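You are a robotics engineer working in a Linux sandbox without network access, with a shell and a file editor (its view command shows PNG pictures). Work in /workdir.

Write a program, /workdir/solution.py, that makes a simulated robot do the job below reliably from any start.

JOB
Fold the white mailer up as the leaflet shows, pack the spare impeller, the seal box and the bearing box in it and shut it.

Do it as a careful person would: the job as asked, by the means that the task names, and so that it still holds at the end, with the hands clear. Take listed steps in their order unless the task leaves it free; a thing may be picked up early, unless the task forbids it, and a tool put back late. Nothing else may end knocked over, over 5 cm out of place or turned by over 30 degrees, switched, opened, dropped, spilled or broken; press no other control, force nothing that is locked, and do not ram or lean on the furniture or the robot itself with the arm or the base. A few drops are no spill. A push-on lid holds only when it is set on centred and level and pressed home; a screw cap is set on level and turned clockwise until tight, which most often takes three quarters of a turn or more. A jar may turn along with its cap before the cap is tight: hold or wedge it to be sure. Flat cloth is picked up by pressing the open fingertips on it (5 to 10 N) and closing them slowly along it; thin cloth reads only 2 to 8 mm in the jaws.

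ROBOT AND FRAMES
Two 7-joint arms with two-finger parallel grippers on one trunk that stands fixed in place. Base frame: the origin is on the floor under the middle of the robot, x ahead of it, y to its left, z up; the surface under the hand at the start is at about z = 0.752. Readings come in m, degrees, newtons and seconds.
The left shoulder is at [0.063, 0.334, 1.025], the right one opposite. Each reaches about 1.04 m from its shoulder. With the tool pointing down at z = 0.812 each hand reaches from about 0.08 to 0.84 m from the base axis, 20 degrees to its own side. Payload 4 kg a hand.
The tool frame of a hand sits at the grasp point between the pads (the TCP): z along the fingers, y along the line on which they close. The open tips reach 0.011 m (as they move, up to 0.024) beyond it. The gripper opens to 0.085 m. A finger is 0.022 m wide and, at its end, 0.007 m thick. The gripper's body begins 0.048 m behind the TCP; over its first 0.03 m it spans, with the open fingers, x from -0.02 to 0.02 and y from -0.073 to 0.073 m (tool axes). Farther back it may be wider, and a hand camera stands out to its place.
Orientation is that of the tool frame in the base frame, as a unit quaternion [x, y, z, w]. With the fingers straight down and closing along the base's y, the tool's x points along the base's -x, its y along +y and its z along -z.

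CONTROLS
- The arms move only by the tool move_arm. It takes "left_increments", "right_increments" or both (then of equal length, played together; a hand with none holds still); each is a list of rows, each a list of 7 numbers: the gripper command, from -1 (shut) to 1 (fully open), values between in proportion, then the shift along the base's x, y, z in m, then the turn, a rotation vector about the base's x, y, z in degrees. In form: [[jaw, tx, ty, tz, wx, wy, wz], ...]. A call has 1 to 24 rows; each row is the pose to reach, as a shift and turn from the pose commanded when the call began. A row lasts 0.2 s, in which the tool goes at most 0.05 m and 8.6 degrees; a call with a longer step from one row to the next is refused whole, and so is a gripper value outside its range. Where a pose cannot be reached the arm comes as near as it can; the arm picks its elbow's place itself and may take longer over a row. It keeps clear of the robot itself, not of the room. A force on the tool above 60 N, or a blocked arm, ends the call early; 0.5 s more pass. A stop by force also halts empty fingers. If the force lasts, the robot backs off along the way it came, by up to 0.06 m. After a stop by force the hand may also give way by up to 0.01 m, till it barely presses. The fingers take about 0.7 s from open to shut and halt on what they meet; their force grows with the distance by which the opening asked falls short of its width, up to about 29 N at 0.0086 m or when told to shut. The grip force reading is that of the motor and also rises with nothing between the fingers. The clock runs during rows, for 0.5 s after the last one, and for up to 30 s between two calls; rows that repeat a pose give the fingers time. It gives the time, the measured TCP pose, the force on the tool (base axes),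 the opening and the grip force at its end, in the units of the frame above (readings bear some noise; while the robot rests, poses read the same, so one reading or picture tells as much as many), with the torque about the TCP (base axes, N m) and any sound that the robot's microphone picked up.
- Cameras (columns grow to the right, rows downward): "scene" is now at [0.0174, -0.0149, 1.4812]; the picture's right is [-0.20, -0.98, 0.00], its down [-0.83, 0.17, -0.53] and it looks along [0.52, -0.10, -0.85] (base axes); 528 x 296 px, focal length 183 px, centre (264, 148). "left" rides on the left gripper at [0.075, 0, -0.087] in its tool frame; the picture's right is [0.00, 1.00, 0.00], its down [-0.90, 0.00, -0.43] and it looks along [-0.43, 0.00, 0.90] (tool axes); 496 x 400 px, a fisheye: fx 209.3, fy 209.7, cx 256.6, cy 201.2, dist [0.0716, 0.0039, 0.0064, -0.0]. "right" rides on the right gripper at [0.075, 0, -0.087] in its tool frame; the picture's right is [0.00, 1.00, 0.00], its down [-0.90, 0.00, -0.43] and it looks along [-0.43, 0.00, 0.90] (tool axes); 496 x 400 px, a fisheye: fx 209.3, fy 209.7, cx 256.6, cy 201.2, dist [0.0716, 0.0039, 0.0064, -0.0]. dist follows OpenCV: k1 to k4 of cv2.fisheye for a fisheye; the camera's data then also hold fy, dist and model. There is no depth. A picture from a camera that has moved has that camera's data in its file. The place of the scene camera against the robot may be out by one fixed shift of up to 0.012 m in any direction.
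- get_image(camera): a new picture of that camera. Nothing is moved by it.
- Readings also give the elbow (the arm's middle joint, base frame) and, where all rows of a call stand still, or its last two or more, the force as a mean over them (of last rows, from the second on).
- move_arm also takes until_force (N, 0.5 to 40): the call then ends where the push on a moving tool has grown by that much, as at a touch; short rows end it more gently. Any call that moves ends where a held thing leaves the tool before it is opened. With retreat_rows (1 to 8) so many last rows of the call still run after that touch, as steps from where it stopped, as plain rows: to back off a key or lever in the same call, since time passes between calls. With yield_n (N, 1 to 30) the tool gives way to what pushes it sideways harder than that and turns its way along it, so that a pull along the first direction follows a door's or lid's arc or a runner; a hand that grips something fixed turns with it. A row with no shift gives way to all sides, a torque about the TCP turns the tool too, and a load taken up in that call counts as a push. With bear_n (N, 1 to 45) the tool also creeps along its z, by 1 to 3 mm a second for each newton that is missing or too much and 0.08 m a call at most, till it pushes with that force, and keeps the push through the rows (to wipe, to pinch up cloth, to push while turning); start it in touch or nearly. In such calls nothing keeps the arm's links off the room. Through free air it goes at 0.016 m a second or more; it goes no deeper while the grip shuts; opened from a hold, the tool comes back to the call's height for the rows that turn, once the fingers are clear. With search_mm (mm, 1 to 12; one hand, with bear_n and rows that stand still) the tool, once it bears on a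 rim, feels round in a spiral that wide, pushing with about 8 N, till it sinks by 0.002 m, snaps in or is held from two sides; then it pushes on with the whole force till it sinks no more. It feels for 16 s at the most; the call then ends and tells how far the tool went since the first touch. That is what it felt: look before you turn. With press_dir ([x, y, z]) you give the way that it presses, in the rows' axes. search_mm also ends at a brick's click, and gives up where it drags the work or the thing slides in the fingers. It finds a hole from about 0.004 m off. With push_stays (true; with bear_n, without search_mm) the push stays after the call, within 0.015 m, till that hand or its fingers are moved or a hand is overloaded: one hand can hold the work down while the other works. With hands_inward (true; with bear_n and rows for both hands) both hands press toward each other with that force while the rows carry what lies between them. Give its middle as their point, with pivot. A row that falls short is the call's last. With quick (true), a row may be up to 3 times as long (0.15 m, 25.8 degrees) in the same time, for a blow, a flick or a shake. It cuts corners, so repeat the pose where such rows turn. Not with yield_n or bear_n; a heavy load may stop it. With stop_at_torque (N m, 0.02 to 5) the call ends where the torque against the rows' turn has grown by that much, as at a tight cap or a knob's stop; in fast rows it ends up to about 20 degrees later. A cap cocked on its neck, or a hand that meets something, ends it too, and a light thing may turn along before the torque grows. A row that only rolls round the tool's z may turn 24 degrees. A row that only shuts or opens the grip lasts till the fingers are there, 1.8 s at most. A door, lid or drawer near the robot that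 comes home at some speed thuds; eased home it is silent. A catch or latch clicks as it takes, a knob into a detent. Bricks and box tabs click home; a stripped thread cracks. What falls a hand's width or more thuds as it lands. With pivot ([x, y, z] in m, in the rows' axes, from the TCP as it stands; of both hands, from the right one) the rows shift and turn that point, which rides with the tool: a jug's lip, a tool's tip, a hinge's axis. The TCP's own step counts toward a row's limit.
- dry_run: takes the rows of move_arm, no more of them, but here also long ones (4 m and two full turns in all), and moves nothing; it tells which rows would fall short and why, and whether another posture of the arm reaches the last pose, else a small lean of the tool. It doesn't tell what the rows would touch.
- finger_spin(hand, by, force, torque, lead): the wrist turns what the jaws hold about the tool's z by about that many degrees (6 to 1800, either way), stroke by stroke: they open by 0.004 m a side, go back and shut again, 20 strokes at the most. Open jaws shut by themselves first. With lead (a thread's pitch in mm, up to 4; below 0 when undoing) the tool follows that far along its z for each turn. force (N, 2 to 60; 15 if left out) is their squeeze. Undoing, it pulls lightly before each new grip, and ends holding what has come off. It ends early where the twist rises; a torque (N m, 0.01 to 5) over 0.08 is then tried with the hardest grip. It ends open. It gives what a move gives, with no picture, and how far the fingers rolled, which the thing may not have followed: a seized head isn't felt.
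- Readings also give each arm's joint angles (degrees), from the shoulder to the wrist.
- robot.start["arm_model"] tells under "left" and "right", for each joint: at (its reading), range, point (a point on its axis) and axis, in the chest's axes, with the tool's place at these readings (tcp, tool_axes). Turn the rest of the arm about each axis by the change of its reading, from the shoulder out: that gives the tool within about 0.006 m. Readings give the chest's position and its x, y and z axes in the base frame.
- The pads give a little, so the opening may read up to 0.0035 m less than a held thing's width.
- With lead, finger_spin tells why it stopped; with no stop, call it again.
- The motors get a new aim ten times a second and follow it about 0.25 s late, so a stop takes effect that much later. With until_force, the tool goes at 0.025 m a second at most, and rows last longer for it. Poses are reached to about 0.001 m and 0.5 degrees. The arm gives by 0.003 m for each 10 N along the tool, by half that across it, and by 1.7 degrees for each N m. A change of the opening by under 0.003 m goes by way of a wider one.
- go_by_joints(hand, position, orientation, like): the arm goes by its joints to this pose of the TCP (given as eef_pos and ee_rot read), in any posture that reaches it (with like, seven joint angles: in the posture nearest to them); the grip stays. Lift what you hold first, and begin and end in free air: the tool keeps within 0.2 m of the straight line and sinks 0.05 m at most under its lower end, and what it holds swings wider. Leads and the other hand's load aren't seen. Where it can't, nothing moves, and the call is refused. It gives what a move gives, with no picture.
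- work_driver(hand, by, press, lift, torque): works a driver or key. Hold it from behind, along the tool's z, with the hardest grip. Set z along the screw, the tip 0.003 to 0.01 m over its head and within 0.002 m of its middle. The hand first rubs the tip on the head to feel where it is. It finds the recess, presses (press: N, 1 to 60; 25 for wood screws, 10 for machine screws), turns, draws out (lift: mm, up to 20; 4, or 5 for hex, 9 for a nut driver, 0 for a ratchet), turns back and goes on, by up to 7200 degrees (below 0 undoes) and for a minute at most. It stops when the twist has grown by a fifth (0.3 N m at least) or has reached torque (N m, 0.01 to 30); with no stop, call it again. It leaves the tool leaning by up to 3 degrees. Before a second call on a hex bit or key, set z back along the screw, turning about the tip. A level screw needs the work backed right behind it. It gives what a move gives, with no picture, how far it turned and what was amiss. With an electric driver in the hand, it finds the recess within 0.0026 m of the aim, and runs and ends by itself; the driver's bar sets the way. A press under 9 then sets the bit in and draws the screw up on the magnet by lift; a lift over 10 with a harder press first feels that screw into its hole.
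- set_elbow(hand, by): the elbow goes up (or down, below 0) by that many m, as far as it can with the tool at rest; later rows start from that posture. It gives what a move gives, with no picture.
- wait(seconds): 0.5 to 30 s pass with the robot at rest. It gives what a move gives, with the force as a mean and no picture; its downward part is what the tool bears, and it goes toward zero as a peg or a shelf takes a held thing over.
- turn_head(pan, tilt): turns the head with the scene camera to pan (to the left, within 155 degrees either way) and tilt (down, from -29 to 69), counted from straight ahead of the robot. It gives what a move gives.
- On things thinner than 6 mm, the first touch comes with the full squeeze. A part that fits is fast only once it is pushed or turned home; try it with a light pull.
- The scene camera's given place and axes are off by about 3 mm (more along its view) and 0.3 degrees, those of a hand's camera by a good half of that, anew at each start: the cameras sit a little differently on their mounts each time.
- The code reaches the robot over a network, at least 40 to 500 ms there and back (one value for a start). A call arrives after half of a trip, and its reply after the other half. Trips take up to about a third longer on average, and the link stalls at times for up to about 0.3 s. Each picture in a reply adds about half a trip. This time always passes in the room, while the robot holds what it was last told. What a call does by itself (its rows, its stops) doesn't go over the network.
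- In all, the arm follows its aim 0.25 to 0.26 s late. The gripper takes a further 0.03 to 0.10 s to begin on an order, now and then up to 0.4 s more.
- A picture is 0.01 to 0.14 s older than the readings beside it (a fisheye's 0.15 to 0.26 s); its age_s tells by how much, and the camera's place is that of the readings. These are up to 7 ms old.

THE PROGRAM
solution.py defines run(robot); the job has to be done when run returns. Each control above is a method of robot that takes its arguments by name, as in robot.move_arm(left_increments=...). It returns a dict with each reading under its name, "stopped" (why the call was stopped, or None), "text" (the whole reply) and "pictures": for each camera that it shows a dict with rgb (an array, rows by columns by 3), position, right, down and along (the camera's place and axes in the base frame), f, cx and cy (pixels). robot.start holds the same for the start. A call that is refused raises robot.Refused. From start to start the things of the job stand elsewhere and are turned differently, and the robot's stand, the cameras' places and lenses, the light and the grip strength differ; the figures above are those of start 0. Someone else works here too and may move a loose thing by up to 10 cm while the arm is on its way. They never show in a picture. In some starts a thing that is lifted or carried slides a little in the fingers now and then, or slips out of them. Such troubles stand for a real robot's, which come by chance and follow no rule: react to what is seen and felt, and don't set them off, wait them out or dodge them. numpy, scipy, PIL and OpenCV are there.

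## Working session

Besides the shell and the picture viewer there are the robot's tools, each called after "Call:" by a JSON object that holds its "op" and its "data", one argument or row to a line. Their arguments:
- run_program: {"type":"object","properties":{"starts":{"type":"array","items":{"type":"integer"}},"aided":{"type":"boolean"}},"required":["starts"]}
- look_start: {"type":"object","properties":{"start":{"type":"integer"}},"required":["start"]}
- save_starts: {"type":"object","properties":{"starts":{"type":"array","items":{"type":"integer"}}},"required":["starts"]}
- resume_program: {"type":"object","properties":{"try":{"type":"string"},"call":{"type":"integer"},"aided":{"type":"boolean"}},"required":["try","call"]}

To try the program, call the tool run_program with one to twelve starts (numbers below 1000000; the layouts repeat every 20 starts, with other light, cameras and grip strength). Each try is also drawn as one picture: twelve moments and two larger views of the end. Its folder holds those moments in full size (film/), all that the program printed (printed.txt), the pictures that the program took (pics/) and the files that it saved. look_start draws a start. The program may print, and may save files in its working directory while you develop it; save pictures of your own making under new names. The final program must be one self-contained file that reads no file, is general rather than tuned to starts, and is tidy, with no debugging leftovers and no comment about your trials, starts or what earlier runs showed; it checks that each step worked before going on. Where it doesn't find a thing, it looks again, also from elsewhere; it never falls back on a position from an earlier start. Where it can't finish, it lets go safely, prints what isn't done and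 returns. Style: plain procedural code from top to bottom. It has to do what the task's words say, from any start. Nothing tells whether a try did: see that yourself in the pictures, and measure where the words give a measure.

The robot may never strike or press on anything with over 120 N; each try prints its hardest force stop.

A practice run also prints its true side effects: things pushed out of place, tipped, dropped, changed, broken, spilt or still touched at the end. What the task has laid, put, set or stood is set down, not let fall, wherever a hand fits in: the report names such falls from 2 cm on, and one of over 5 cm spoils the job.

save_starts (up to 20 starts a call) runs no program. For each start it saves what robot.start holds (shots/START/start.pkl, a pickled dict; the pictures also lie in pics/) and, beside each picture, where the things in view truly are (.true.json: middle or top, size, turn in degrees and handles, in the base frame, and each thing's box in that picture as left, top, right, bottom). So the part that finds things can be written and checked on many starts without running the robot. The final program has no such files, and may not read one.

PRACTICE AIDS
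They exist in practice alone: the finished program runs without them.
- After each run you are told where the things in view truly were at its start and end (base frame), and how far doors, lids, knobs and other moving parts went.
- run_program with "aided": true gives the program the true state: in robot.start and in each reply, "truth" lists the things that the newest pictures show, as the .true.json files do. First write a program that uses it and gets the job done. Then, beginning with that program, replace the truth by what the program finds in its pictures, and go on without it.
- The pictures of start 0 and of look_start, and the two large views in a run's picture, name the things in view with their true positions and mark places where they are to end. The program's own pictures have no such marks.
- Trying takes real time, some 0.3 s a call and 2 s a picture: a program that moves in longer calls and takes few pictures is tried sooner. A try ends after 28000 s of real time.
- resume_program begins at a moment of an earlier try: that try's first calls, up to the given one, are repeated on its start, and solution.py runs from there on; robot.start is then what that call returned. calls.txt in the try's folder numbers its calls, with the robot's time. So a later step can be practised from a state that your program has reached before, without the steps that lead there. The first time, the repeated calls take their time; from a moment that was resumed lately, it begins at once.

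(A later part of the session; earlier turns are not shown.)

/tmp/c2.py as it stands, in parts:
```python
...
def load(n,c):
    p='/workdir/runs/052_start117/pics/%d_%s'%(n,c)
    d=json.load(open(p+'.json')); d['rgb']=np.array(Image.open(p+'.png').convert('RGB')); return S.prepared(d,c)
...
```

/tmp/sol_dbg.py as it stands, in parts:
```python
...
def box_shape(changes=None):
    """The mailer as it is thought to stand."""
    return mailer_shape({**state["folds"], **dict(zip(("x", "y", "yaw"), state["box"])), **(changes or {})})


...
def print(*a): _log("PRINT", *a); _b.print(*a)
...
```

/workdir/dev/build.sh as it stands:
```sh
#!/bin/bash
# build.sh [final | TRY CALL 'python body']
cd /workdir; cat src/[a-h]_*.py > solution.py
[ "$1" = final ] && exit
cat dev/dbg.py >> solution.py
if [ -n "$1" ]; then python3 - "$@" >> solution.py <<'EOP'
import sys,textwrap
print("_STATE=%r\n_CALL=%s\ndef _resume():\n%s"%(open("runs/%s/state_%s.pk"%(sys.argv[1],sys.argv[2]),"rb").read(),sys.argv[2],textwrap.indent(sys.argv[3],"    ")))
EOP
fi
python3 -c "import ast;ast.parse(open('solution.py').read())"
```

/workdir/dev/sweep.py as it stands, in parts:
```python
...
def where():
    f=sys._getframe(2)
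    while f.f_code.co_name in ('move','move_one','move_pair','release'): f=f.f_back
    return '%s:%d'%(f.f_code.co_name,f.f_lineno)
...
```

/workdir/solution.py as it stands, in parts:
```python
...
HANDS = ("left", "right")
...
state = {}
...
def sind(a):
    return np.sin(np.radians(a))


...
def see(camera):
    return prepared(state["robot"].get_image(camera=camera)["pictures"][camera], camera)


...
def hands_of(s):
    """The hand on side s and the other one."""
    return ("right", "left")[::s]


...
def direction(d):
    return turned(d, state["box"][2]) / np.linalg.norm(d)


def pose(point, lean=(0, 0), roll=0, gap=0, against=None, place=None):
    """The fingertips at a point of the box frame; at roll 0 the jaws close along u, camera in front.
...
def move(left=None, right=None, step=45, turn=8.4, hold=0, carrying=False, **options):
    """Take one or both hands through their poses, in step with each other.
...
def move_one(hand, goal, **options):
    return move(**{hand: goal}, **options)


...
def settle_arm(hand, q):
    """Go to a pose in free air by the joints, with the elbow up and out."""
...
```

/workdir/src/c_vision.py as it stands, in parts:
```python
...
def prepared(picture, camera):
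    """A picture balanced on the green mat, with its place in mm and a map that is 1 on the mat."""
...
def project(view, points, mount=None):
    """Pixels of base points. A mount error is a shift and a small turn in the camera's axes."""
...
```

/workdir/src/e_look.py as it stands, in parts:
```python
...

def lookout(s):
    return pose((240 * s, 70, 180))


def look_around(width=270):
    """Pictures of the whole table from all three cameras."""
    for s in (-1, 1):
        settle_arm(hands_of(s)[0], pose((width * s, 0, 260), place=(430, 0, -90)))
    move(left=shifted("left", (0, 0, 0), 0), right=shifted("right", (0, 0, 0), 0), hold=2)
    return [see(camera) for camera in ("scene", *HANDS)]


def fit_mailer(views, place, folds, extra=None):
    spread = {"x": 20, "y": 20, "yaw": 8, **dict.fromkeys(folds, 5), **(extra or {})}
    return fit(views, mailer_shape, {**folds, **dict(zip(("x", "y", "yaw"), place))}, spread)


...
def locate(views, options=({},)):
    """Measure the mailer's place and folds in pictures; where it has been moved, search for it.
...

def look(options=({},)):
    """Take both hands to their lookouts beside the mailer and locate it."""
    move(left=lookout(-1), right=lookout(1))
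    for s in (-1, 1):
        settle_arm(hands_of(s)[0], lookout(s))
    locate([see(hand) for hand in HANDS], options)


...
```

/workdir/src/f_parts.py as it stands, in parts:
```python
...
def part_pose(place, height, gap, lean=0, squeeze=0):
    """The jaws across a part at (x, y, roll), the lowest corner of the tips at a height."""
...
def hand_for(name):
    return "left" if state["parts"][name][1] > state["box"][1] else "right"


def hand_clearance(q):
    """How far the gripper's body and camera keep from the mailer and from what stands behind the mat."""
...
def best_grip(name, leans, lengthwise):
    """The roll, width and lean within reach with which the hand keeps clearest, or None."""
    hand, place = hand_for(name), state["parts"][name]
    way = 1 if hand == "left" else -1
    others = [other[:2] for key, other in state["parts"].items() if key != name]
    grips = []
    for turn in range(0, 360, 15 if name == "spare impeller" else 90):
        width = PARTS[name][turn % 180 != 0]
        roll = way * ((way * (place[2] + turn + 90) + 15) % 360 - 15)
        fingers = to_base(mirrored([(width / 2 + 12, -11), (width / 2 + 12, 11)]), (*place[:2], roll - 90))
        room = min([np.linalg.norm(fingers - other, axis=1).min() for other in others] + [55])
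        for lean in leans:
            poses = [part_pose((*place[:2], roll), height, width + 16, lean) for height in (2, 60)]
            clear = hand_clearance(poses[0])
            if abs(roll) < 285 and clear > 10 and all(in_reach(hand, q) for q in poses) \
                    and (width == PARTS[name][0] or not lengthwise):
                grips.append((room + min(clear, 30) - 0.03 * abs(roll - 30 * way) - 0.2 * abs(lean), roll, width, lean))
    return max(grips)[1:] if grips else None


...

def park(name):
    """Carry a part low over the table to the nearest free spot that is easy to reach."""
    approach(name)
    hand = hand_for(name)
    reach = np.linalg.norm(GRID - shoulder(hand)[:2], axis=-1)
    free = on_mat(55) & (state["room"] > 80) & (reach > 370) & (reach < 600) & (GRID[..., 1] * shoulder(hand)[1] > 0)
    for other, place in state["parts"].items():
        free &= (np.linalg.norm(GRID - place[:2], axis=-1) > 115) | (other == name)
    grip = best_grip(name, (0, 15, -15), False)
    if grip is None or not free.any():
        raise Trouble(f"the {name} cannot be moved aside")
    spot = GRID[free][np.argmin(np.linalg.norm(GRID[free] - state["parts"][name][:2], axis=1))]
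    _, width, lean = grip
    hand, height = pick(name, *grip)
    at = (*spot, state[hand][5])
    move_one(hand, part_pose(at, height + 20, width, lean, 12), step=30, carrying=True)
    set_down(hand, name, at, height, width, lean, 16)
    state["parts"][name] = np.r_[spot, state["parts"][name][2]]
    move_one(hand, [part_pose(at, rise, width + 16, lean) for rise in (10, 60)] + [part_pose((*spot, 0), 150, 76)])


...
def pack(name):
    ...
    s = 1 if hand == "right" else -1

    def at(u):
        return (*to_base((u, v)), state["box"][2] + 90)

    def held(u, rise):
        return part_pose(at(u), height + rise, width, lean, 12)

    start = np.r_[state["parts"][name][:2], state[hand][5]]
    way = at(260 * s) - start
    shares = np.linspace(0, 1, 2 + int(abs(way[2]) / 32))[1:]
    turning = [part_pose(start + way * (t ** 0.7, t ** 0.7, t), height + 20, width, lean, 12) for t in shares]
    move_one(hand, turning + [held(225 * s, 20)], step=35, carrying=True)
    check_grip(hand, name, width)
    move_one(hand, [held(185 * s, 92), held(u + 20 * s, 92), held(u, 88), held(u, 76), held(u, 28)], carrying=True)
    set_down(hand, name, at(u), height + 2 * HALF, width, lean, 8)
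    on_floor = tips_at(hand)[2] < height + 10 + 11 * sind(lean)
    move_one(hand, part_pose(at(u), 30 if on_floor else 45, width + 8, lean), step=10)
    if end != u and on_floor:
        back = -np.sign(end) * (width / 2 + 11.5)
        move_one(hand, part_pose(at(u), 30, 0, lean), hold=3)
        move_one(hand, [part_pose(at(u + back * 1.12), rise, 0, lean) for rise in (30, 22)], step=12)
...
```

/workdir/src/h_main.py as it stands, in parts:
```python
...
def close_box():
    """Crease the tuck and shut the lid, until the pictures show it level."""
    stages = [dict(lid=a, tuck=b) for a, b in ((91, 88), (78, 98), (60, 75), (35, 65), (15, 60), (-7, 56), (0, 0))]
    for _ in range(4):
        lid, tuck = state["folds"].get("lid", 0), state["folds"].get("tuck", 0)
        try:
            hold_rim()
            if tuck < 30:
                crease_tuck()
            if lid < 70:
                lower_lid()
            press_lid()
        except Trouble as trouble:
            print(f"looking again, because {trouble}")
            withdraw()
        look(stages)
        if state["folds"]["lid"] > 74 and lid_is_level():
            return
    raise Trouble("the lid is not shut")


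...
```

```bash
cd /workdir && cat dev/ed.py && python3 - <<'EOF'
import re
def sub(f,a,b):
    s=open(f).read(); assert s.count(a)==1,(f,a,s.count(a)); open(f,'w').write(s.replace(a,b))
sub('src/f_parts.py','''    start = np.r_[state["parts"][name][:2], state[hand][5]]
    way = at(260 * s) - start
    shares = np.linspace(0, 1, 2 + int(abs(way[2]) / 32))[1:]
    turning = [part_pose(start + way * (t ** 0.7, t ** 0.7, t), height + 20, width, lean, 12) for t in shares]
    move_one(hand, turning + [held(225 * s, 20)], step=35, carrying=True)
''','''    move_one(hand, low_route(name, at(260 * s), height + 20, width, lean) + [held(225 * s, 20)], step=35, carrying=True)
''')
sub('src/f_parts.py','''def park(name):
''','''def low_route(name, end, height, width, lean):
    """Poses that carry a held part level to (x, y, roll), bowed outward till the hand clears the mailer."""
    hand = hand_for(name)
    start = np.r_[state["parts"][name][:2], state[hand][5]]
    way = end - start
    outward = direction((1 if hand == "right" else -1, 0, 0))
    shares = np.linspace(0, 1, 5 + int(abs(way[2]) / 20))[1:]
    routes = [[part_pose(start + way * (t ** 0.7, t ** 0.7, t) + outward * bow * sind(180 * t ** 0.7),
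                         height, width, lean, 12) for t in shares] for bow in range(0, 101, 20)]
    return max(routes, key=lambda poses: min(25, *map(hand_clearance, poses)))


def park(name):
''')
sub('src/f_parts.py','''    move_one(hand, part_pose(at, height + 20, width, lean, 12), step=30, carrying=True)
    set_down''','''    move_one(hand, part_pose(at, height + 20, width, lean, 12), step=30, carrying=True)
    set_down''')
sub('src/f_parts.py','''            clear = hand_clearance(poses[0])
''','''            clear = min(map(hand_clearance, poses))
''')
sub('src/e_look.py','''def lookout(s):
    return pose((240 * s, 70, 180))
''','''def lookout(s, v=70):
    return pose((240 * s, v, 180))
''')
sub('src/e_look.py','''def look(options=({},)):
    """Take both hands to their lookouts beside the mailer and locate it."""
    move(left=lookout(-1), right=lookout(1))
    for s in (-1, 1):
        settle_arm(hands_of(s)[0], lookout(s))
    locate([see(hand) for hand in HANDS], options)
''','''def look_from(spots):
    """Pictures from both hands at their lookouts beside the mailer, at each v in spots."""
    views = []
    for v in spots:
        move(left=lookout(-1, v), right=lookout(1, v))
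        for s in (-1, 1):
            settle_arm(hands_of(s)[0], lookout(s, v))
        views += [see(hand) for hand in HANDS]
    return views


def look(options=({},), spots=(70,)):
    """Locate the mailer from beside it; failing that, from high above and then from beside it again."""
    views = look_from(spots)
    try:
        locate(views, options)
    except Trouble:
        locate(look_around()[1:], options)
        locate(look_from(spots), options)
''')
sub('src/h_main.py','        look(stages)\n','        look(stages, spots=(-40, 70))\n')
EOF
dev/build.sh final && awk 'length>120' solution.py | wc -l && cp solution.py /tmp/new.py && OMP_NUM_THREADS=1 python3 dev/sweep.py /tmp/new.py 300 190 | cut -c1-200 | grep -v "300 <10: 300\|<10: 200"; grep "^== " runs/053_start117/log.txt | cut -c1-40 | tail -8
```

```text
def sub(f,a,b,n=1):
    f='/workdir/src/'+[x for x in __import__('os').listdir('/workdir/src') if x.startswith(f+'_')][0] if len(f)==1 else f
    s=open(f).read(); assert a in s,(f,a); open(f,'w').write(s.replace(a,b,n))
def cut(f,a,b,new):
    f='/workdir/src/'+[x for x in __import__('os').listdir('/workdir/src') if x.startswith(f+'_')][0] if len(f)==1 else f
    s=open(f).read(); i=s.index(a); j=s.index(b,i+1) if b else len(s); open(f,'w').write(s[:i]+new+s[j:])
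0
Counter({'ok': 300}) rows 91.80666666666667
approach:788 300 min 26 <3: 0 <10: 0 []
pick:797 300 min 10 <3: 0 <10: 1 []
pick:807 300 min 11 <3: 0 <10: 0 []
pick:808 300 min 16 <3: 0 <10: 0 []
pick:811 300 min 17 <3: 0 <10: 0 []
pick:814 300 min 17 <3: 0 <10: 0 []
pick:816 300 min 16 <3: 0 <10: 0 []
park:861 9 min 29 <3: 0 <10: 0 []
park:864 9 min 62 <3: 0 <10: 0 []
pack:968 300 min 18 <3: 0 <10: 0 []
pack:970 300 min 8 <3: 0 <10: 300 []
pack:976 200 min 13 <3: 0 <10: 0 []
pack:981 300 min 42 <3: 0 <10: 0 []
== pack('bearing box',) @294 fw=90 lbe=8
== fold_wing(1,) @323 fw=90 lbe=89 lfe=9
== fold_wing(-1,) @335 fw=90 lbe=89 lfe=
== hold_rim() @347 fw=90 lbe=90 lfe=90 l
== crease_tuck() @350 fw=90 lbe=90 lfe=9
== lower_lid() @357 fw=90 lbe=90 lfe=90 
== press_lid() @361 fw=89 lbe=90 lfe=90 
== END fw=89 lbe=90 lfe=90 liw=89 low=90
```

```bash
cd /workdir && OMP_NUM_THREADS=1 python3 dev/sweep.py /tmp/new.py 300 130 | cut -c1-220 | grep -v "300 <10: 300\|<10: 200"; dev/build.sh 053_start117 347 '
stages = [dict(lid=a, tuck=b) for a, b in ((91, 88), (78, 98), (60, 75), (35, 65), (15, 60), (-7, 56), (0, 0))]
look(stages, (-40, 70))
hold_rim(); crease_tuck(); withdraw(); look(stages, (-40, 70))
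hold_rim(); lower_lid(); withdraw(); look(stages, (-40, 70))
close_box()
look(stages, (-40, 70))'
```

```text
Counter({'ok': 298, 'the seal box cannot be moved aside': 2}) rows 96.87333333333333
<lambda>:18 17 min 40 <3: 0 <10: 0 []
approach:788 300 min -18 <3: 4 <10: 7 [(-18, 214, 'seal box', 408, 136, 65), (-5, 193, 'seal box', 420, 150, 78), (1, 79, 'seal box', 509, 156, 75)]
pick:797 298 min -13 <3: 4 <10: 10 [(-13, 115, 'seal box', 470, -130, 139), (-2, 92, 'bearing box', 439, 131, 144), (-1, 253, 'seal box', 447, -134, 153)]
pick:807 298 min 11 <3: 0 <10: 0 []
pick:808 298 min 12 <3: 0 <10: 0 []
pick:811 298 min 12 <3: 0 <10: 0 []
pick:814 298 min 13 <3: 0 <10: 0 []
pick:816 298 min 12 <3: 0 <10: 0 []
set_down:828 298 min -11 <3: 298 <10: 298 [(-11, 2, 'bearing box', 443, 310, -49), (-11, 5, 'bearing box', 496, -146, 46), (-11, 8, 'bearing box', 468, -391, 58)]
set_down:830 298 min -11 <3: 298 <10: 298 [(-11, 2, 'bearing box', 443, 310, -49), (-11, 5, 'bearing box', 496, -146, 46), (-11, 8, 'bearing box', 468, -391, 58)]
park:861 12 min 16 <3: 0 <10: 0 []
park:864 12 min 16 <3: 0 <10: 0 []
drag:914 17 min -12 <3: 7 <10: 8 [(-12, 193, 'seal box', 420, 150, 78), (-10, 3, 'spare impeller', 403, -158, 76), (-10, 79, 'seal box', 509, 156, 75)]
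drag:915 17 min -15 <3: 7 <10: 7 [(-15, 193, 'seal box', 420, 150, 78), (-12, 3, 'spare impeller', 403, -158, 76), (-12, 79, 'seal box', 509, 156, 75)]
drag:916 17 min -15 <3: 6 <10: 7 [(-15, 193, 'seal box', 420, 150, 78), (-10, 79, 'seal box', 509, 156, 75), (-9, 3, 'spare impeller', 403, -158, 76)]
drag:917 17 min -11 <3: 5 <10: 7 [(-11, 193, 'seal box', 420, 150, 78), (-6, 79, 'seal box', 509, 156, 75), (-5, 3, 'spare impeller', 403, -158, 76)]
drag:919 17 min 50 <3: 0 <10: 0 []
pack:968 298 min 5 <3: 0 <10: 5 [(5, 24, 'spare impeller', 460, 156, 189)]
pack:970 298 min 8 <3: 0 <10: 298 []
pack:973 298 min -6 <3: 298 <10: 298 [(-6, 2, 'bearing box', 443, 310, -49), (-6, 5, 'bearing box', 496, -146, 46), (-6, 8, 'bearing box', 468, -391, 58)]
pack:976 198 min 13 <3: 0 <10: 0 []
pack:977 198 min 1 <3: 198 <10: 198 [(1, 0, 'spare impeller', 450, 374, 131), (1, 1, 'seal box', 433, 224, 226), (1, 3, 'spare impeller', 403, -158, 76)]
pack:978 198 min -17 <3: 198 <10: 198 [(-17, 0, 'spare impeller', 450, 374, 131), (-17, 3, 'spare impeller', 403, -158, 76), (-17, 6, 'spare impeller', 429, -426, 160)]
pack:979 198 min -14 <3: 198 <10: 198 [(-14, 0, 'spare impeller', 450, 374, 131), (-14, 3, 'spare impeller', 403, -158, 76), (-14, 6, 'spare impeller', 429, -426, 160)]
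pack:980 198 min 5 <3: 0 <10: 198 [(5, 0, 'spare impeller', 450, 374, 131), (5, 1, 'seal box', 433, 224, 226), (5, 3, 'spare impeller', 403, -158, 76)]
pack:981 298 min 42 <3: 0 <10: 0 []
```

Call:
{"op": "resume_program", "data": {
  "try": "053_start117",
  "call": 347,
  "aided": true
}}

```text
start 117: the program ran to its end; ended at 936 s after 145 calls; force stops 0; side effects: none; picture: runs/054_start117/film.png
truly, at the start (base frame, m): white mailer middle [0.559, -0.032, 0.753], turned -120.0 degrees; spare impeller middle [0.512, 0.337, 0.76], turned -50.0 degrees; white mailer inside top [0.563, -0.034, 0.755], turned -120.0 degrees; seal box middle [0.563, -0.266, 0.76], turned -25.0 degrees; bearing box middle [0.612, -0.338, 0.76], turned 88.0 degrees; white mailer left front ear middle [0.539, 0.109, 0.753], turned to -0.0 degrees (shut 90.0, open 0.0); white mailer right inner wall middle [0.455, -0.216, 0.753], turned to 0.0 degrees (shut 90.0, open 0.0); white mailer right wall top middle [0.475, -0.182, 0.753], turned to 0.0 degrees (shut 90.0, open 0.0); white mailer right back ear middle [0.58, -0.174, 0.753], turned to 0.0 degrees (shut 90.0, open 0.0); white mailer left wall top middle [0.644, 0.117, 0.753], turned to 0.0 degrees (shut 90.0, open 0.0); white mailer left outer wall middle [0.624, 0.082, 0.753], turned to -0.0 degrees (shut 90.0, open 0.0); white mailer right lid wing middle [0.658, -0.214, 0.753], turned to 0.0 degrees (shut 90.0, open 0.0); white mailer left inner wall middle [0.664, 0.152, 0.753], turned to 0.0 degrees (shut 90.0, open 0.0); white mailer right outer wall middle [0.495, -0.146, 0.753], turned to -0.0 degrees (shut 90.0, open 0.0); white mailer front wall middle [0.482, 0.011, 0.753],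 turned to -0.0 degrees (shut 90.0, open 0.0); white mailer left back ear middle [0.691, 0.023, 0.753], turned to 0.0 degrees (shut 90.0, open 0.0)
truly, at the end (base frame, m): white mailer middle [0.525, 0.0, 0.753], turned -94.0 degrees; white mailer left wall top middle [0.531, 0.09, 0.828], turned to 91.2 degrees (shut 90.0, open 0.0); white mailer right wall top middle [0.519, -0.09, 0.829], turned to 90.3 degrees (shut 90.0, open 0.0); white mailer left lid wing middle [0.525, 0.082, 0.834], turned to 91.2 degrees (shut 90.0, open 0.0); white mailer right lid wing middle [0.514, -0.082, 0.834], turned to 88.8 degrees (shut 90.0, open 0.0); white mailer left outer wall middle [0.532, 0.093, 0.791], turned to 89.6 degrees (shut 90.0, open 0.0); white mailer right outer wall middle [0.519, -0.093, 0.791], turned to 89.6 degrees (shut 90.0, open 0.0); white mailer left front ear middle [0.499, 0.092, 0.792], turned to 89.4 degrees (shut 90.0, open 0.0); white mailer right front ear middle [0.486, -0.088, 0.792], turned to 89.4 degrees (shut 90.0, open 0.0); white mailer lid middle [0.534, -0.001, 0.857], turned to 53.8 degrees (shut 90.0, open 0.0); white mailer tuck flap middle [0.46, 0.004, 0.883], turned to 39.8 degrees (shut 90.0, open 0.0); white mailer back wall middle [0.576, -0.004, 0.791], turned to 91.0 degrees (shut 90.0, open 0.0); white mailer front wall middle [0.47, 0.004, 0.79], turned to 83.8 degrees (shut 90.0, open 0.0); leaflet middle [1.008, 0.059, 0.885], turned -94.0 degrees
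truly, parts that move: white mailer left front ear turns from 90 (shut) to 0 (open) degrees: -0 at the start, -27.1 to 156.4 on the way, 89.4 at the end; white mailer right inner wall turns from 90 (shut) to 0 (open) degrees: 0 at the start, 0 to 106.2 on the way, 89.2 at the end; white mailer right wall top turns from 90 (shut) to 0 (open) degrees: 0 at the start, 0 to 92.5 on the way, 90.3 at the end; white mailer right back ear turns from 90 (shut) to 0 (open) degrees: 0 at the start, -26.3 to 155.8 on the way, 89.5 at the end; white mailer left wall top turns from 90 (shut) to 0 (open) degrees: 0 at the start, 0 to 92.9 on the way, 91.2 at the end; white mailer left outer wall turns from 90 (shut) to 0 (open) degrees: -0 at the start, -0.1 to 90.3 on the way, 89.6 at the end; white mailer right lid wing turns from 90 (shut) to 0 (open) degrees: 0 at the start, 0 to 156.9 on the way, 88.8 at the end; white mailer left inner wall turns from 90 (shut) to 0 (open) degrees: 0 at the start, 0 to 107.5 on the way, 88.2 at the end
```

```bash
cd /workdir && grep -v "look_from\|get_image" runs/054_start117/log.txt | cut -c1-210 | head -100
```

```text
   FIT (521.8,1.2,-92.9) err(-1.2,0.2,0.1) 1145 0.90 rwing=90 lwing=86 lid=1 tuck=1 | all 999 930 523 671 1013 999 1027
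== hold_rim() @357 lbe=90 lfe=90 liw=88 llw=91 low=90 lwt=92 rfe=90 riw=89 rlw=89 row=90 rwt=91 rbe=90 tf=1
#358 620s hold_rim:1251  L(-204,0,200)F(-0,-0,-1)g60.2
#359 624s hold_rim:1251  L(-98,0,83)F(-0,-0,0)g60.2 | bw=89 fw=90
#360 625s hold_rim:1252  L(-97,2,75)F(-2,-3,20)g63.6 | lwt=91
== crease_tuck() @360 lbe=90 lfe=90 liw=88 llw=91 low=90 lwt=91 rfe=90 riw=89 rlw=89 row=90 rwt=91 rbe=90 tf=1 bw=89 fw=90
#361 629s crease_tuck:1263  L(-97,2,75)F(-1,-4,23)g64.8 R(4,52,210)F(-0,0,1)g50.6
#362 630s crease_tuck:1264  L(-97,2,75)F(-1,-4,24)g64.8 R(5,53,211)F(-1,1,1)g3.1 | lid=1 tf=0
#363 637s crease_tuck:1265  L(-97,2,75)F(-1,-4,24)g64.8 R(5,84,166)F(-1,2,9)g3.1 | bw=84 lid=-29 imp=(-47,22,11)y4 tf=111
#364 638s crease_tuck:1265  L(-97,2,75)F(-1,-4,23)g64.8 R(5,84,166)F(-0,3,9)g3.1
#365 639s crease_tuck:1266  L(-97,2,75)F(-2,-4,23)g64.8 R(5,49,195)F(-1,1,2)g3.1 | lid=-3 imp=(-47,22,11)y3 tf=64
#366 640s crease_tuck:1268  L(-97,2,75)F(0,-4,24)g64.8 R(5,49,194)F(-1,-0,0)g40.1 | lid=-9 tf=62
#367 644s crease_tuck:1269  L(-97,2,75)F(-1,-4,23)g64.8 R(20,-1,280)F(-0,0,0)g70.0
== withdraw() @367 lbe=90 lfe=90 liw=88 llw=91 low=90 lwt=91 rfe=90 riw=89 rlw=89 row=90 rwt=91 rbe=90 tf=62 bw=84 fw=90 lid=-9
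#368 645s withdraw:1329 wait L(-97,2,75)F(-2,-3,23)g64.8 | sea=(50,-18,11)y178
#369 649s withdraw:1345  L(-97,2,75)F(-1,-3,24)g64.8 R(239,70,279)F(-0,-0,-0) | sea=(51,-18,11)y178
#370 650s withdraw:1345  L(-109,1,88)F(0,-0,2)g60.2 | lbe=89 sea=(50,-18,11)y178 STOP stopped in row 3 (left hand): the held thing left the tool; the commanded pose is now the measured one
#371 655s withdraw:1345  L(-184,36,268)F(0,-0,0)g29.1 | rbe=89
#372 659s withdraw:1345  L(-239,69,270)F(-0,-0,1)
   FIT (522.2,1.2,-93.2) err(-0.8,0.2,-0.2) 1332 0.91 rwing=91 lwing=87 lid=-8 tuck=62 | all 1067 985 492 728 792 1219 1069
== hold_rim() @382 lbe=89 lfe=90 liw=88 llw=91 low=90 lwt=91 rfe=90 riw=89 rlw=89 row=90 rwt=91 rbe=89 tf=62 bw=84 fw=90 lid=-9
#383 678s hold_rim:1251  L(-203,0,200)F(-0,-0,-0)g59.8
#384 682s hold_rim:1251  L(-99,0,82)F(-0,-0,-0)g59.8
#385 684s hold_rim:1252  L(-97,1,75)F(-1,-3,22)g64.0 | lbe=90 imp=(-46,21,11)y3
== lower_lid() @385 lbe=90 lfe=90 liw=88 llw=91 low=90 lwt=91 rfe=90 riw=89 rlw=89 row=90 rwt=91 rbe=89 tf=62 bw=84 fw=90 lid=-9
#386 687s lower_lid:1288  L(-98,1,75)F(-1,-4,24)g64.4 R(11,120,245)F(-0,0,0)g70.1 | sea=(51,-18,11)y178
#387 692s lower_lid:1289  L(-98,1,75)F(-0,-4,24)g64.4 R(10,7,146)F(-0,-0,3)g44.2 | bw=91 bea=(21,27,11)y-180 lid=20 tf=109 mai=(0,2,1)y0
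#388 693s lower_lid:1289  L(-98,1,75)F(-0,-4,25)g64.4 R(10,7,145)F(-1,-1,4)g44.2
#389 697s lower_lid:1292  L(-98,1,75)F(-0,-4,25)g64.4 R(10,-24,93)F(-1,1,4)g44.5 | fw=87 lid=71 tf=103
== withdraw() @389 lbe=90 lfe=90 liw=88 llw=91 low=90 lwt=91 rfe=90 riw=89 rlw=89 row=90 rwt=91 rbe=89 tf=103 bw=91 fw=87 lid=71
#390 699s withdraw:1329 wait L(-98,1,75)F(-1,-5,24)g64.4 R(10,-24,93)F(-1,2,3)g44.5
#391 703s withdraw:1345  L(-98,1,75)F(-1,-4,24)g64.4 R(240,69,267)F(-1,-1,-0) | fw=84 lid=38 tf=66
#392 704s withdraw:1345  L(-110,1,88)F(0,1,3)g60.1 | lfe=89 STOP stopped in row 3 (left hand): the held thing left the tool; the commanded pose is now the measured one
#393 710s withdraw:1345  L(-185,35,269)F(0,1,0)g34.3 | rbe=90 rwt=90
#394 713s withdraw:1345  L(-238,70,270)F(1,0,-0)
   FIT (522.4,0.7,-93.3) err(-1.6,-0.3,-0.3) 1463 0.95 rwing=86 lwing=87 lid=37 tuck=66 | all 1056 994 1353 1388 751 481 787
== hold_rim() @404 lbe=90 lfe=89 liw=88 llw=91 low=90 lwt=91 rfe=89 riw=89 rlw=89 row=90 rwt=90 rbe=90 tf=66 bw=91 fw=84 lid=38
#405 730s hold_rim:1251  L(-204,0,200)F(0,0,-0)g60.0
#406 734s hold_rim:1251  L(-99,0,82)F(-1,0,1)g60.0
#407 735s hold_rim:1252  L(-98,2,75)F(-1,-4,22)g64.0 | lfe=90
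== lower_lid() @407 lbe=90 lfe=90 liw=88 llw=91 low=90 lwt=91 rfe=89 riw=89 rlw=89 row=90 rwt=90 rbe=90 tf=66 bw=91 fw=84 lid=38
#408 738s lower_lid:1288  L(-98,2,75)F(-2,-3,24)g64.2 R(11,119,244)F(0,1,1)g70.9 | sea=(51,-18,11)y178 imp=(-47,22,11)y3
#409 744s lower_lid:1289  L(-98,2,75)F(-2,-4,24)g64.2 R(10,6,144)F(-1,-0,-0)g43.5 | lid=48
#410 745s lower_lid:1289  L(-98,2,75)F(-2,-4,23)g64.2 R(10,7,144)F(1,0,0)g43.5 | lid=47
#411 749s lower_lid:1292  L(-98,2,75)F(-1,-3,24)g64.2 R(10,-25,92)F(1,0,4)g45.5 | lid=82 tf=49 mai=(1,2,1)y0
== press_lid() @411 lbe=90 lfe=90 liw=88 llw=91 low=90 lwt=91 rfe=89 riw=89 rlw=89 row=90 rwt=90 rbe=90 tf=49 bw=91 fw=84 lid=82
#412 753s press_lid:1305  L(-98,2,74)F(-1,-3,24)g64.2 R(10,-51,80)F(2,4,12)g69.3 | bea=(20,27,11)y179 lid=86 tf=21
#413 755s press_lid:1307  L(-98,2,74)F(-2,-4,23)g64.2 R(10,-56,130)F(0,-0,-0)g65.9 | lid=54 tf=44
#414 756s press_lid:1308  L(-113,-0,91)F(1,-0,-1)g60.1 | lfe=89 STOP stopped in row 1 (left hand): the held thing left the tool; the commanded pose is now the measured one
#415 757s press_lid:1308  L(-113,2,107)F(-1,1,1)g60.1
   FIT (522.2,0.5,-93.4) err(-1.8,0.5,-0.4) 1130 0.94 rwing=86 lwing=87 lid=51 tuck=102 | all 976 1058 985 949 674 653 726
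== hold_rim() @426 lbe=90 lfe=89 liw=88 llw=91 low=90 lwt=91 rfe=89 riw=89 rlw=89 row=90 rwt=90 rbe=90 tf=44 bw=91 fw=84 lid=54
#427 783s hold_rim:1251  L(-203,-0,201)F(-1,0,-0)g60.2
#428 787s hold_rim:1251  L(-99,0,83)F(0,-0,0)g60.2 | lid=50
#429 788s hold_rim:1252  L(-97,1,75)F(-1,-3,20)g63.6 | lfe=90
== lower_lid() @429 lbe=90 lfe=90 liw=88 llw=91 low=90 lwt=91 rfe=89 riw=89 rlw=89 row=90 rwt=90 rbe=90 tf=44 bw=91 fw=84 lid=50
#430 791s lower_lid:1288  L(-97,2,75)F(-2,-4,23)g64.4 R(10,120,245)F(1,1,0)g70.8
#431 797s lower_lid:1289  L(-97,2,75)F(-2,-4,23)g64.4 R(10,6,145)F(-0,0,-0)g44.2
#432 798s lower_lid:1289  L(-97,2,75)F(-2,-3,24)g64.4 R(9,6,145)F(-1,-0,0)g44.2
#433 802s lower_lid:1292  L(-97,2,75)F(-2,-3,22)g64.4 R(10,-25,92)F(-1,0,3)g44.2 | lid=83 tf=45
== press_lid() @433 lbe=90 lfe=90 liw=88 llw=91 low=90 lwt=91 rfe=89 riw=89 rlw=89 row=90 rwt=90 rbe=90 tf=45 bw=91 fw=84 lid=83
#434 806s press_lid:1305  L(-97,2,75)F(-1,-3,24)g64.4 R(10,-51,80)F(2,5,13)g69.9 | lid=87 tf=18 mai=(0,2,1)y-1
#435 808s press_lid:1307  L(-97,2,75)F(-1,-4,24)g64.4 R(12,-56,133)F(0,1,0)g66.3 | lid=53 tf=41
#436 809s press_lid:1308  L(-112,-1,89)F(-0,-1,-0)g59.7 | lfe=89 STOP stopped in row 1 (left hand): the held thing left the tool; the commanded pose is now the measured one
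#437 810s press_lid:1308  L(-111,1,109)F(0,-1,-0)g59.7
   FIT (522.8,0.1,-93.5) err(-1.2,0.1,0.5) 1144 0.95 rwing=86 lwing=87 lid=53 tuck=101 | all 969 1082 991 947 661 668 706
== hold_rim() @448 lbe=90 lfe=89 liw=88 llw=91 low=90 lwt=91 rfe=89 riw=89 rlw=89 row=90 rwt=90 rbe=90 tf=41 bw=91 fw=84 lid=53
#449 836s hold_rim:1251  L(-202,-0,200)F(-1,-1,0)g59.8
#450 839s hold_rim:1251  L(-98,1,83)F(-1,-1,0)g59.8 | lid=52
#451 841s hold_rim:1252  L(-98,2,75)F(-0,-3,22)g63.9 | lfe=90
== lower_lid() @451 lbe=90 lfe=90 liw=88 llw=91 low=90 lwt=91 rfe=89 riw=89 rlw=89 row=90 rwt=90 rbe=90 tf=41 bw=91 fw=84 lid=52
#452 845s lower_lid:1288  L(-97,2,75)F(-0,-3,24)g64.7 R(9,120,246)F(1,-1,-0)g70.0 | imp=(-47,22,11)y4
#453 851s lower_lid:1289  L(-97,2,75)F(-1,-4,24)g64.7 R(10,5,144)F(-0,-0,0)g43.7 | mai=(-0,2,1)y-0
#454 852s lower_lid:1289  L(-97,2,75)F(-1,-4,24)g64.7 R(10,5,144)F(0,-0,0)g43.7
#455 856s lower_lid:1292  L(-97,2,75)F(-1,-4,24)g64.7 R(9,-25,91)F(-2,0,2)g43.7 | lid=83 tf=42
== press_lid() @455 lbe=90 lfe=90 liw=88 llw=91 low=90 lwt=91 rfe=89 riw=89 rlw=89 row=90 rwt=90 rbe=90 tf=42 bw=91 fw=84 lid=83
#456 861s press_lid:1305  L(-98,2,75)F(-1,-4,24)g64.7 R(10,-51,79)F(2,5,14)g69.6 | lid=87 imp=(-46,22,11)y4 tf=14
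#457 862s press_lid:1307  L(-98,2,75)F(-1,-3,24)g64.7 R(8,-57,130)F(-0,-0,1)g66.4 | lid=55 tf=39
#458 863s press_lid:1308  L(-113,0,91)F(-0,0,-0)g60.1 | lfe=89 lid=54 tf=40 STOP stopped in row 1 (left hand): the held thing left the tool; the commanded pose is now the measured one
#459 864s press_lid:1308  L(-112,2,109)F(-0,0,-1)g60.1
   FIT (522.9,0.1,-93.8) err(-2.1,0.1,0.2) 1133 0.94 rwing=86 lwing=87 lid=54 tuck=101 | all 959 1068 986 948 671 357 719
== hold_rim() @470 lbe=90 lfe=89 liw=88 llw=91 low=90 lwt=91 rfe=89 riw=89 rlw=89 row=90 rwt=90 rbe=90 tf=40 bw=91 fw=84 lid=54
#471 891s hold_rim:1251  L(-203,0,201)F(-0,-0,-1)g59.8
#472 895s hold_rim:1251  L(-97,-0,83)F(-0,-0,0)g59.8 | lid=53
#473 896s hold_rim:1252  L(-96,1,75)F(-1,-3,20)g63.2 | lfe=90
== lower_lid() @473 lbe=90 lfe=90 liw=88 llw=91 low=90 lwt=91 rfe=89 riw=89 rlw=89 row=90 rwt=90 rbe=90 tf=40 bw=91 fw=84 lid=53
#474 900s lower_lid:1288  L(-96,1,75)F(-1,-4,24)g64.5 R(8,121,246)F(0,0,-0)g70.1 | bea=(20,27,11)y180
#475 906s lower_lid:1289  L(-96,1,75)F(-1,-3,24)g64.5 R(10,7,145)F(-0,-0,1)g44.1
#476 906s lower_lid:1289  L(-96,1,75)F(-1,-3,24)g64.5 R(10,7,145)F(1,-1,-0)g44.1
#477 910s lower_lid:1292  L(-96,1,75)F(-1,-5,23)g64.5 R(10,-25,92)F(-1,0,1)g44.1 | lid=83 imp=(-46,22,11)y3
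== press_lid() @477 lbe=90 lfe=90 liw=88 llw=91 low=90 lwt=91 rfe=89 riw=89 rlw=89 row=90 rwt=90 rbe=90 tf=40 bw=91 fw=84 lid=83
#478 915s press_lid:1305  L(-96,1,75)F(-1,-3,23)g64.5 R(10,-52,80)F(1,3,12)g69.1 | lid=87 sea=(50,-18,11)y178 tf=14
#479 917s press_lid:1307  L(-96,1,75)F(-0,-3,23)g64.5 R(11,-57,130)F(0,-0,1)g66.4 | lid=55 tf=39
#480 918s press_lid:1308  L(-111,0,90)F(-0,0,0)g60.1 | lfe=89 STOP stopped in row 1 (left hand): the held thing left the tool; the commanded pose is now the measured one
#481 919s press_lid:1308  L(-112,0,110)F(-1,-1,0)g60.1
   FIT (523.5,-0.2,-94.0) err(-1.5,-0.2,-0.0) 1133 0.96 rwing=86 lwing=87 lid=55 tuck=101 | all 992 1082 988 943 668 665 718
CRASH run:1552 | _resume:1564 | close_box:1429 Trouble('the lid is not shut')
== END lbe=90 lfe=89 liw=88 llw=91 low=90 lwt=91 rfe=89 riw=89 rlw=89 row=90 rwt=90 rbe=90 tf=40 bw=91 fw=84 lid=55
```

View /workdir/runs/054_start117/film.png

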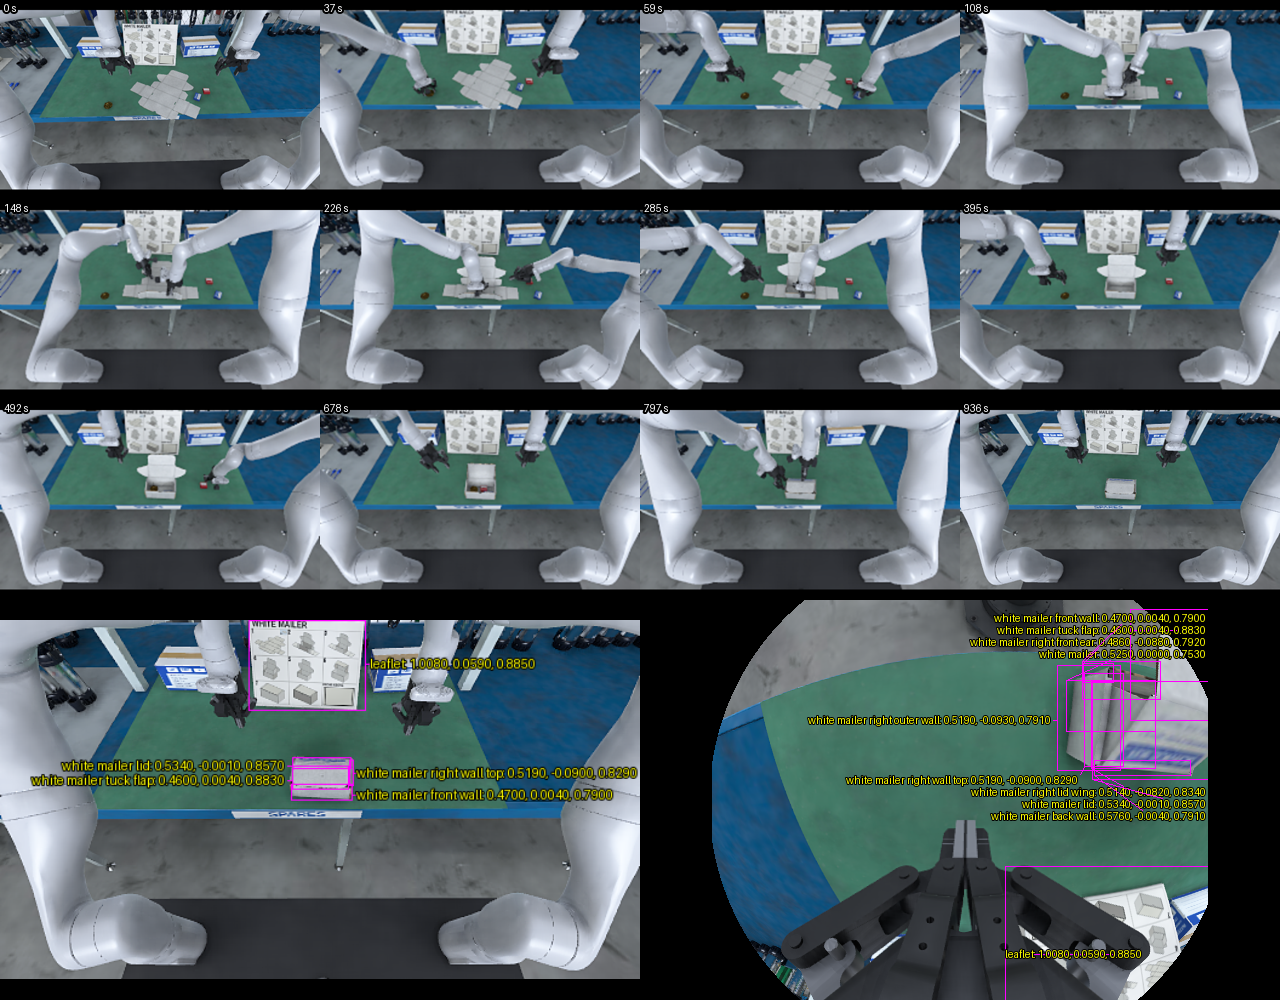

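```bash
cd /workdir && ls runs/054_start117/*.pkl | wc -l && cat > /tmp/c3.py <<'EOF'
import sys,pickle,glob,json,time,numpy as np,cv2
src=open('/tmp/new.py').read(); S=type(sys)('S'); exec(compile(src,'sol','exec'),S.__dict__)
def weights(view,k):
    front,right,left=S.state['mat']
    corners=np.array([(front,right),(front,left),(front+490,left),(front+490,right),(front,right)])
    edge=np.vstack([np.linspace(a,b,30) for a,b in zip(corners,corners[1:])])
    mat=np.zeros(view['green'].shape,np.float32)
    cv2.fillPoly(mat,[np.int32(np.clip(S.project(view,np.c_[edge,np.full(len(edge),S.TABLE)]),-2000,2000))],1)
    return np.where(view['green']>0.6,-k,mat*(view['rgb'].mean(2)>60))
def score(views,W,ch):
    slabs=S.box_shape(ch); t=0
    for v,w in zip(views,W):
        c=np.zeros(w.shape,np.uint8)
        for s in slabs: cv2.fillPoly(c,[np.int32(np.clip(S.project(v,s[0,0]),-2000,2000)*16)],1,shift=4)
        t+=w[c>0].sum()
    return t
def est(fs):
    P=[pickle.load(open(f,'rb')) for f in fs]; S.state.update(P[-1]['state'])
    views=[S.prepared(p,f.split('_')[-1][:-4]) for p,f in zip(P,fs)]
    T={t['name'].replace('white mailer ',''):t for p in P for t in p['truth'] or []}
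    tr=[round(T[n]['now']) if n in T else None for n in ('lid','tuck flap')]
    v,c,s=S.fit_mailer(views,S.state['box'],{**S.state['folds'],'lid':91,'tuck':88}); S.state['box']=np.array([v['x'],v['y'],v['yaw']])
    out=[]
    for name,W in (('mask2',[weights(v,2) for v in views]),('plain4',[np.where(v['green']>0.6,-4,1) for v in views])):
        G=[(l,t) for l in range(91,-20,-9) for t in range(90,-1,-15)]
        t0=time.time(); sc=np.array([score(views,W,dict(lid=l,tuck=t)) for l,t in G])
        shut=max(x for x,g in zip(sc,G) if g[0]>74); op=max(x for x,g in zip(sc,G) if g[0]<74)
        out.append('%s %s shut-open %d'%(name,G[sc.argmax()],shut-op))
    print(fs[0].split('/')[1],len(fs),'true',tr,'|',' | '.join(out),'%.1fs'%(time.time()-t0))
fs=sorted(glob.glob('/workdir/runs/054_start117/*.pkl'))
fs=[f[9:] for f in fs]
import os; os.chdir('/workdir')
for k in range(0,len(fs),4): est(fs[k:k+4]); est(fs[k+2:k+4])
for d in sorted(glob.glob('runs/049_*')+glob.glob('runs/050_*')+['runs/053_start117']):
    if glob.glob(d+'/*lidis*'): est(sorted(glob.glob(d+'/*_look_*.pkl'))[-2:])
EOF
python3 /tmp/c3.py
```

```text
28
054_start117 4 true [None, 1] | mask2 (1, 0) shut-open -22904 | plain4 (1, 0) shut-open -29504 0.9s
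054_start117 2 true [None, 1] | mask2 (1, 0) shut-open -8105 | plain4 (1, 0) shut-open -7205 0.5s
054_start117 4 true [None, 62] | mask2 (-17, 60) shut-open -25726 | plain4 (-17, 60) shut-open -27568 0.9s
054_start117 2 true [None, 62] | mask2 (-17, 60) shut-open -11379 | plain4 (-17, 60) shut-open -10948 0.6s
054_start117 4 true [None, None] | mask2 (46, 30) shut-open -5100 | plain4 (46, 30) shut-open -8833 1.0s
054_start117 2 true [None, None] | mask2 (46, 45) shut-open -1508 | plain4 (73, 0) shut-open -477 0.5s
054_start117 4 true [None, None] | mask2 (55, 30) shut-open -6262 | plain4 (55, 30) shut-open -6933 0.9s
054_start117 2 true [None, None] | mask2 (55, 30) shut-open -1205 | plain4 (73, 0) shut-open -817 0.6s
054_start117 4 true [None, None] | mask2 (55, 30) shut-open -6884 | plain4 (55, 30) shut-open -6853 1.0s
054_start117 2 true [None, None] | mask2 (55, 30) shut-open -1238 | plain4 (73, 0) shut-open -903 0.8s
054_start117 4 true [None, None] | mask2 (55, 30) shut-open -6919 | plain4 (55, 30) shut-open -6581 0.9s
054_start117 2 true [None, None] | mask2 (55, 30) shut-open -1269 | plain4 (73, 0) shut-open -996 0.6s
054_start117 4 true [None, None] | mask2 (55, 30) shut-open -6883 | plain4 (55, 30) shut-open -6542 1.1s
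054_start117 2 true [None, None] | mask2 (55, 45) shut-open -1214 | plain4 (73, 0) shut-open -921 0.5s
049_start21 2 true [None, None] | mask2 (91, 90) shut-open 1073 | plain4 (91, 90) shut-open 1413 0.6s
049_start24 2 true [None, None] | mask2 (91, 90) shut-open 1399 | plain4 (91, 90) shut-open 2772 0.8s
049_start28 2 true [None, None] | mask2 (91, 90) shut-open 324 | plain4 (73, 0) shut-open -12 0.8s
049_start30 2 true [None, None] | mask2 (91, 90) shut-open 1281 | plain4 (91, 90) shut-open 2752 0.6s
049_start32 2 true [None, None] | mask2 (91, 90) shut-open 1314 | plain4 (91, 90) shut-open 2707 0.8s
049_start34 2 true [92, 88] | mask2 (91, 90) shut-open 1319 | plain4 (91, 90) shut-open 2636 0.7s
049_start37 2 true [None, None] | mask2 (91, 90) shut-open 1343 | plain4 (91, 90) shut-open 2809 0.6s
049_start46 2 true [None, None] | mask2 (91, 90) shut-open 1388 | plain4 (91, 90) shut-open 2787 0.6s
049_start49 2 true [92, 88] | mask2 (91, 90) shut-open 1317 | plain4 (91, 90) shut-open 2555 0.6s
050_start33 2 true [92, None] | mask2 (91, 90) shut-open 889 | plain4 (82, 0) shut-open 376 0.6s
050_start42 2 true [92, 88] | mask2 (91, 90) shut-open 1482 | plain4 (91, 90) shut-open 3083 0.6s
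050_start49 2 true [None, None] | mask2 (91, 90) shut-open 1372 | plain4 (91, 90) shut-open 1814 0.5s
050_start52 2 true [None, None] | mask2 (91, 90) shut-open 1444 | plain4 (91, 90) shut-open 2718 0.5s
050_start57 2 true [None, None] | mask2 (91, 90) shut-open 1117 | plain4 (91, 90) shut-open 1858 0.6s
053_start117 2 true [92, None] | mask2 (91, 90) shut-open 1191 | plain4 (82, 0) shut-open 125 0.6s
```

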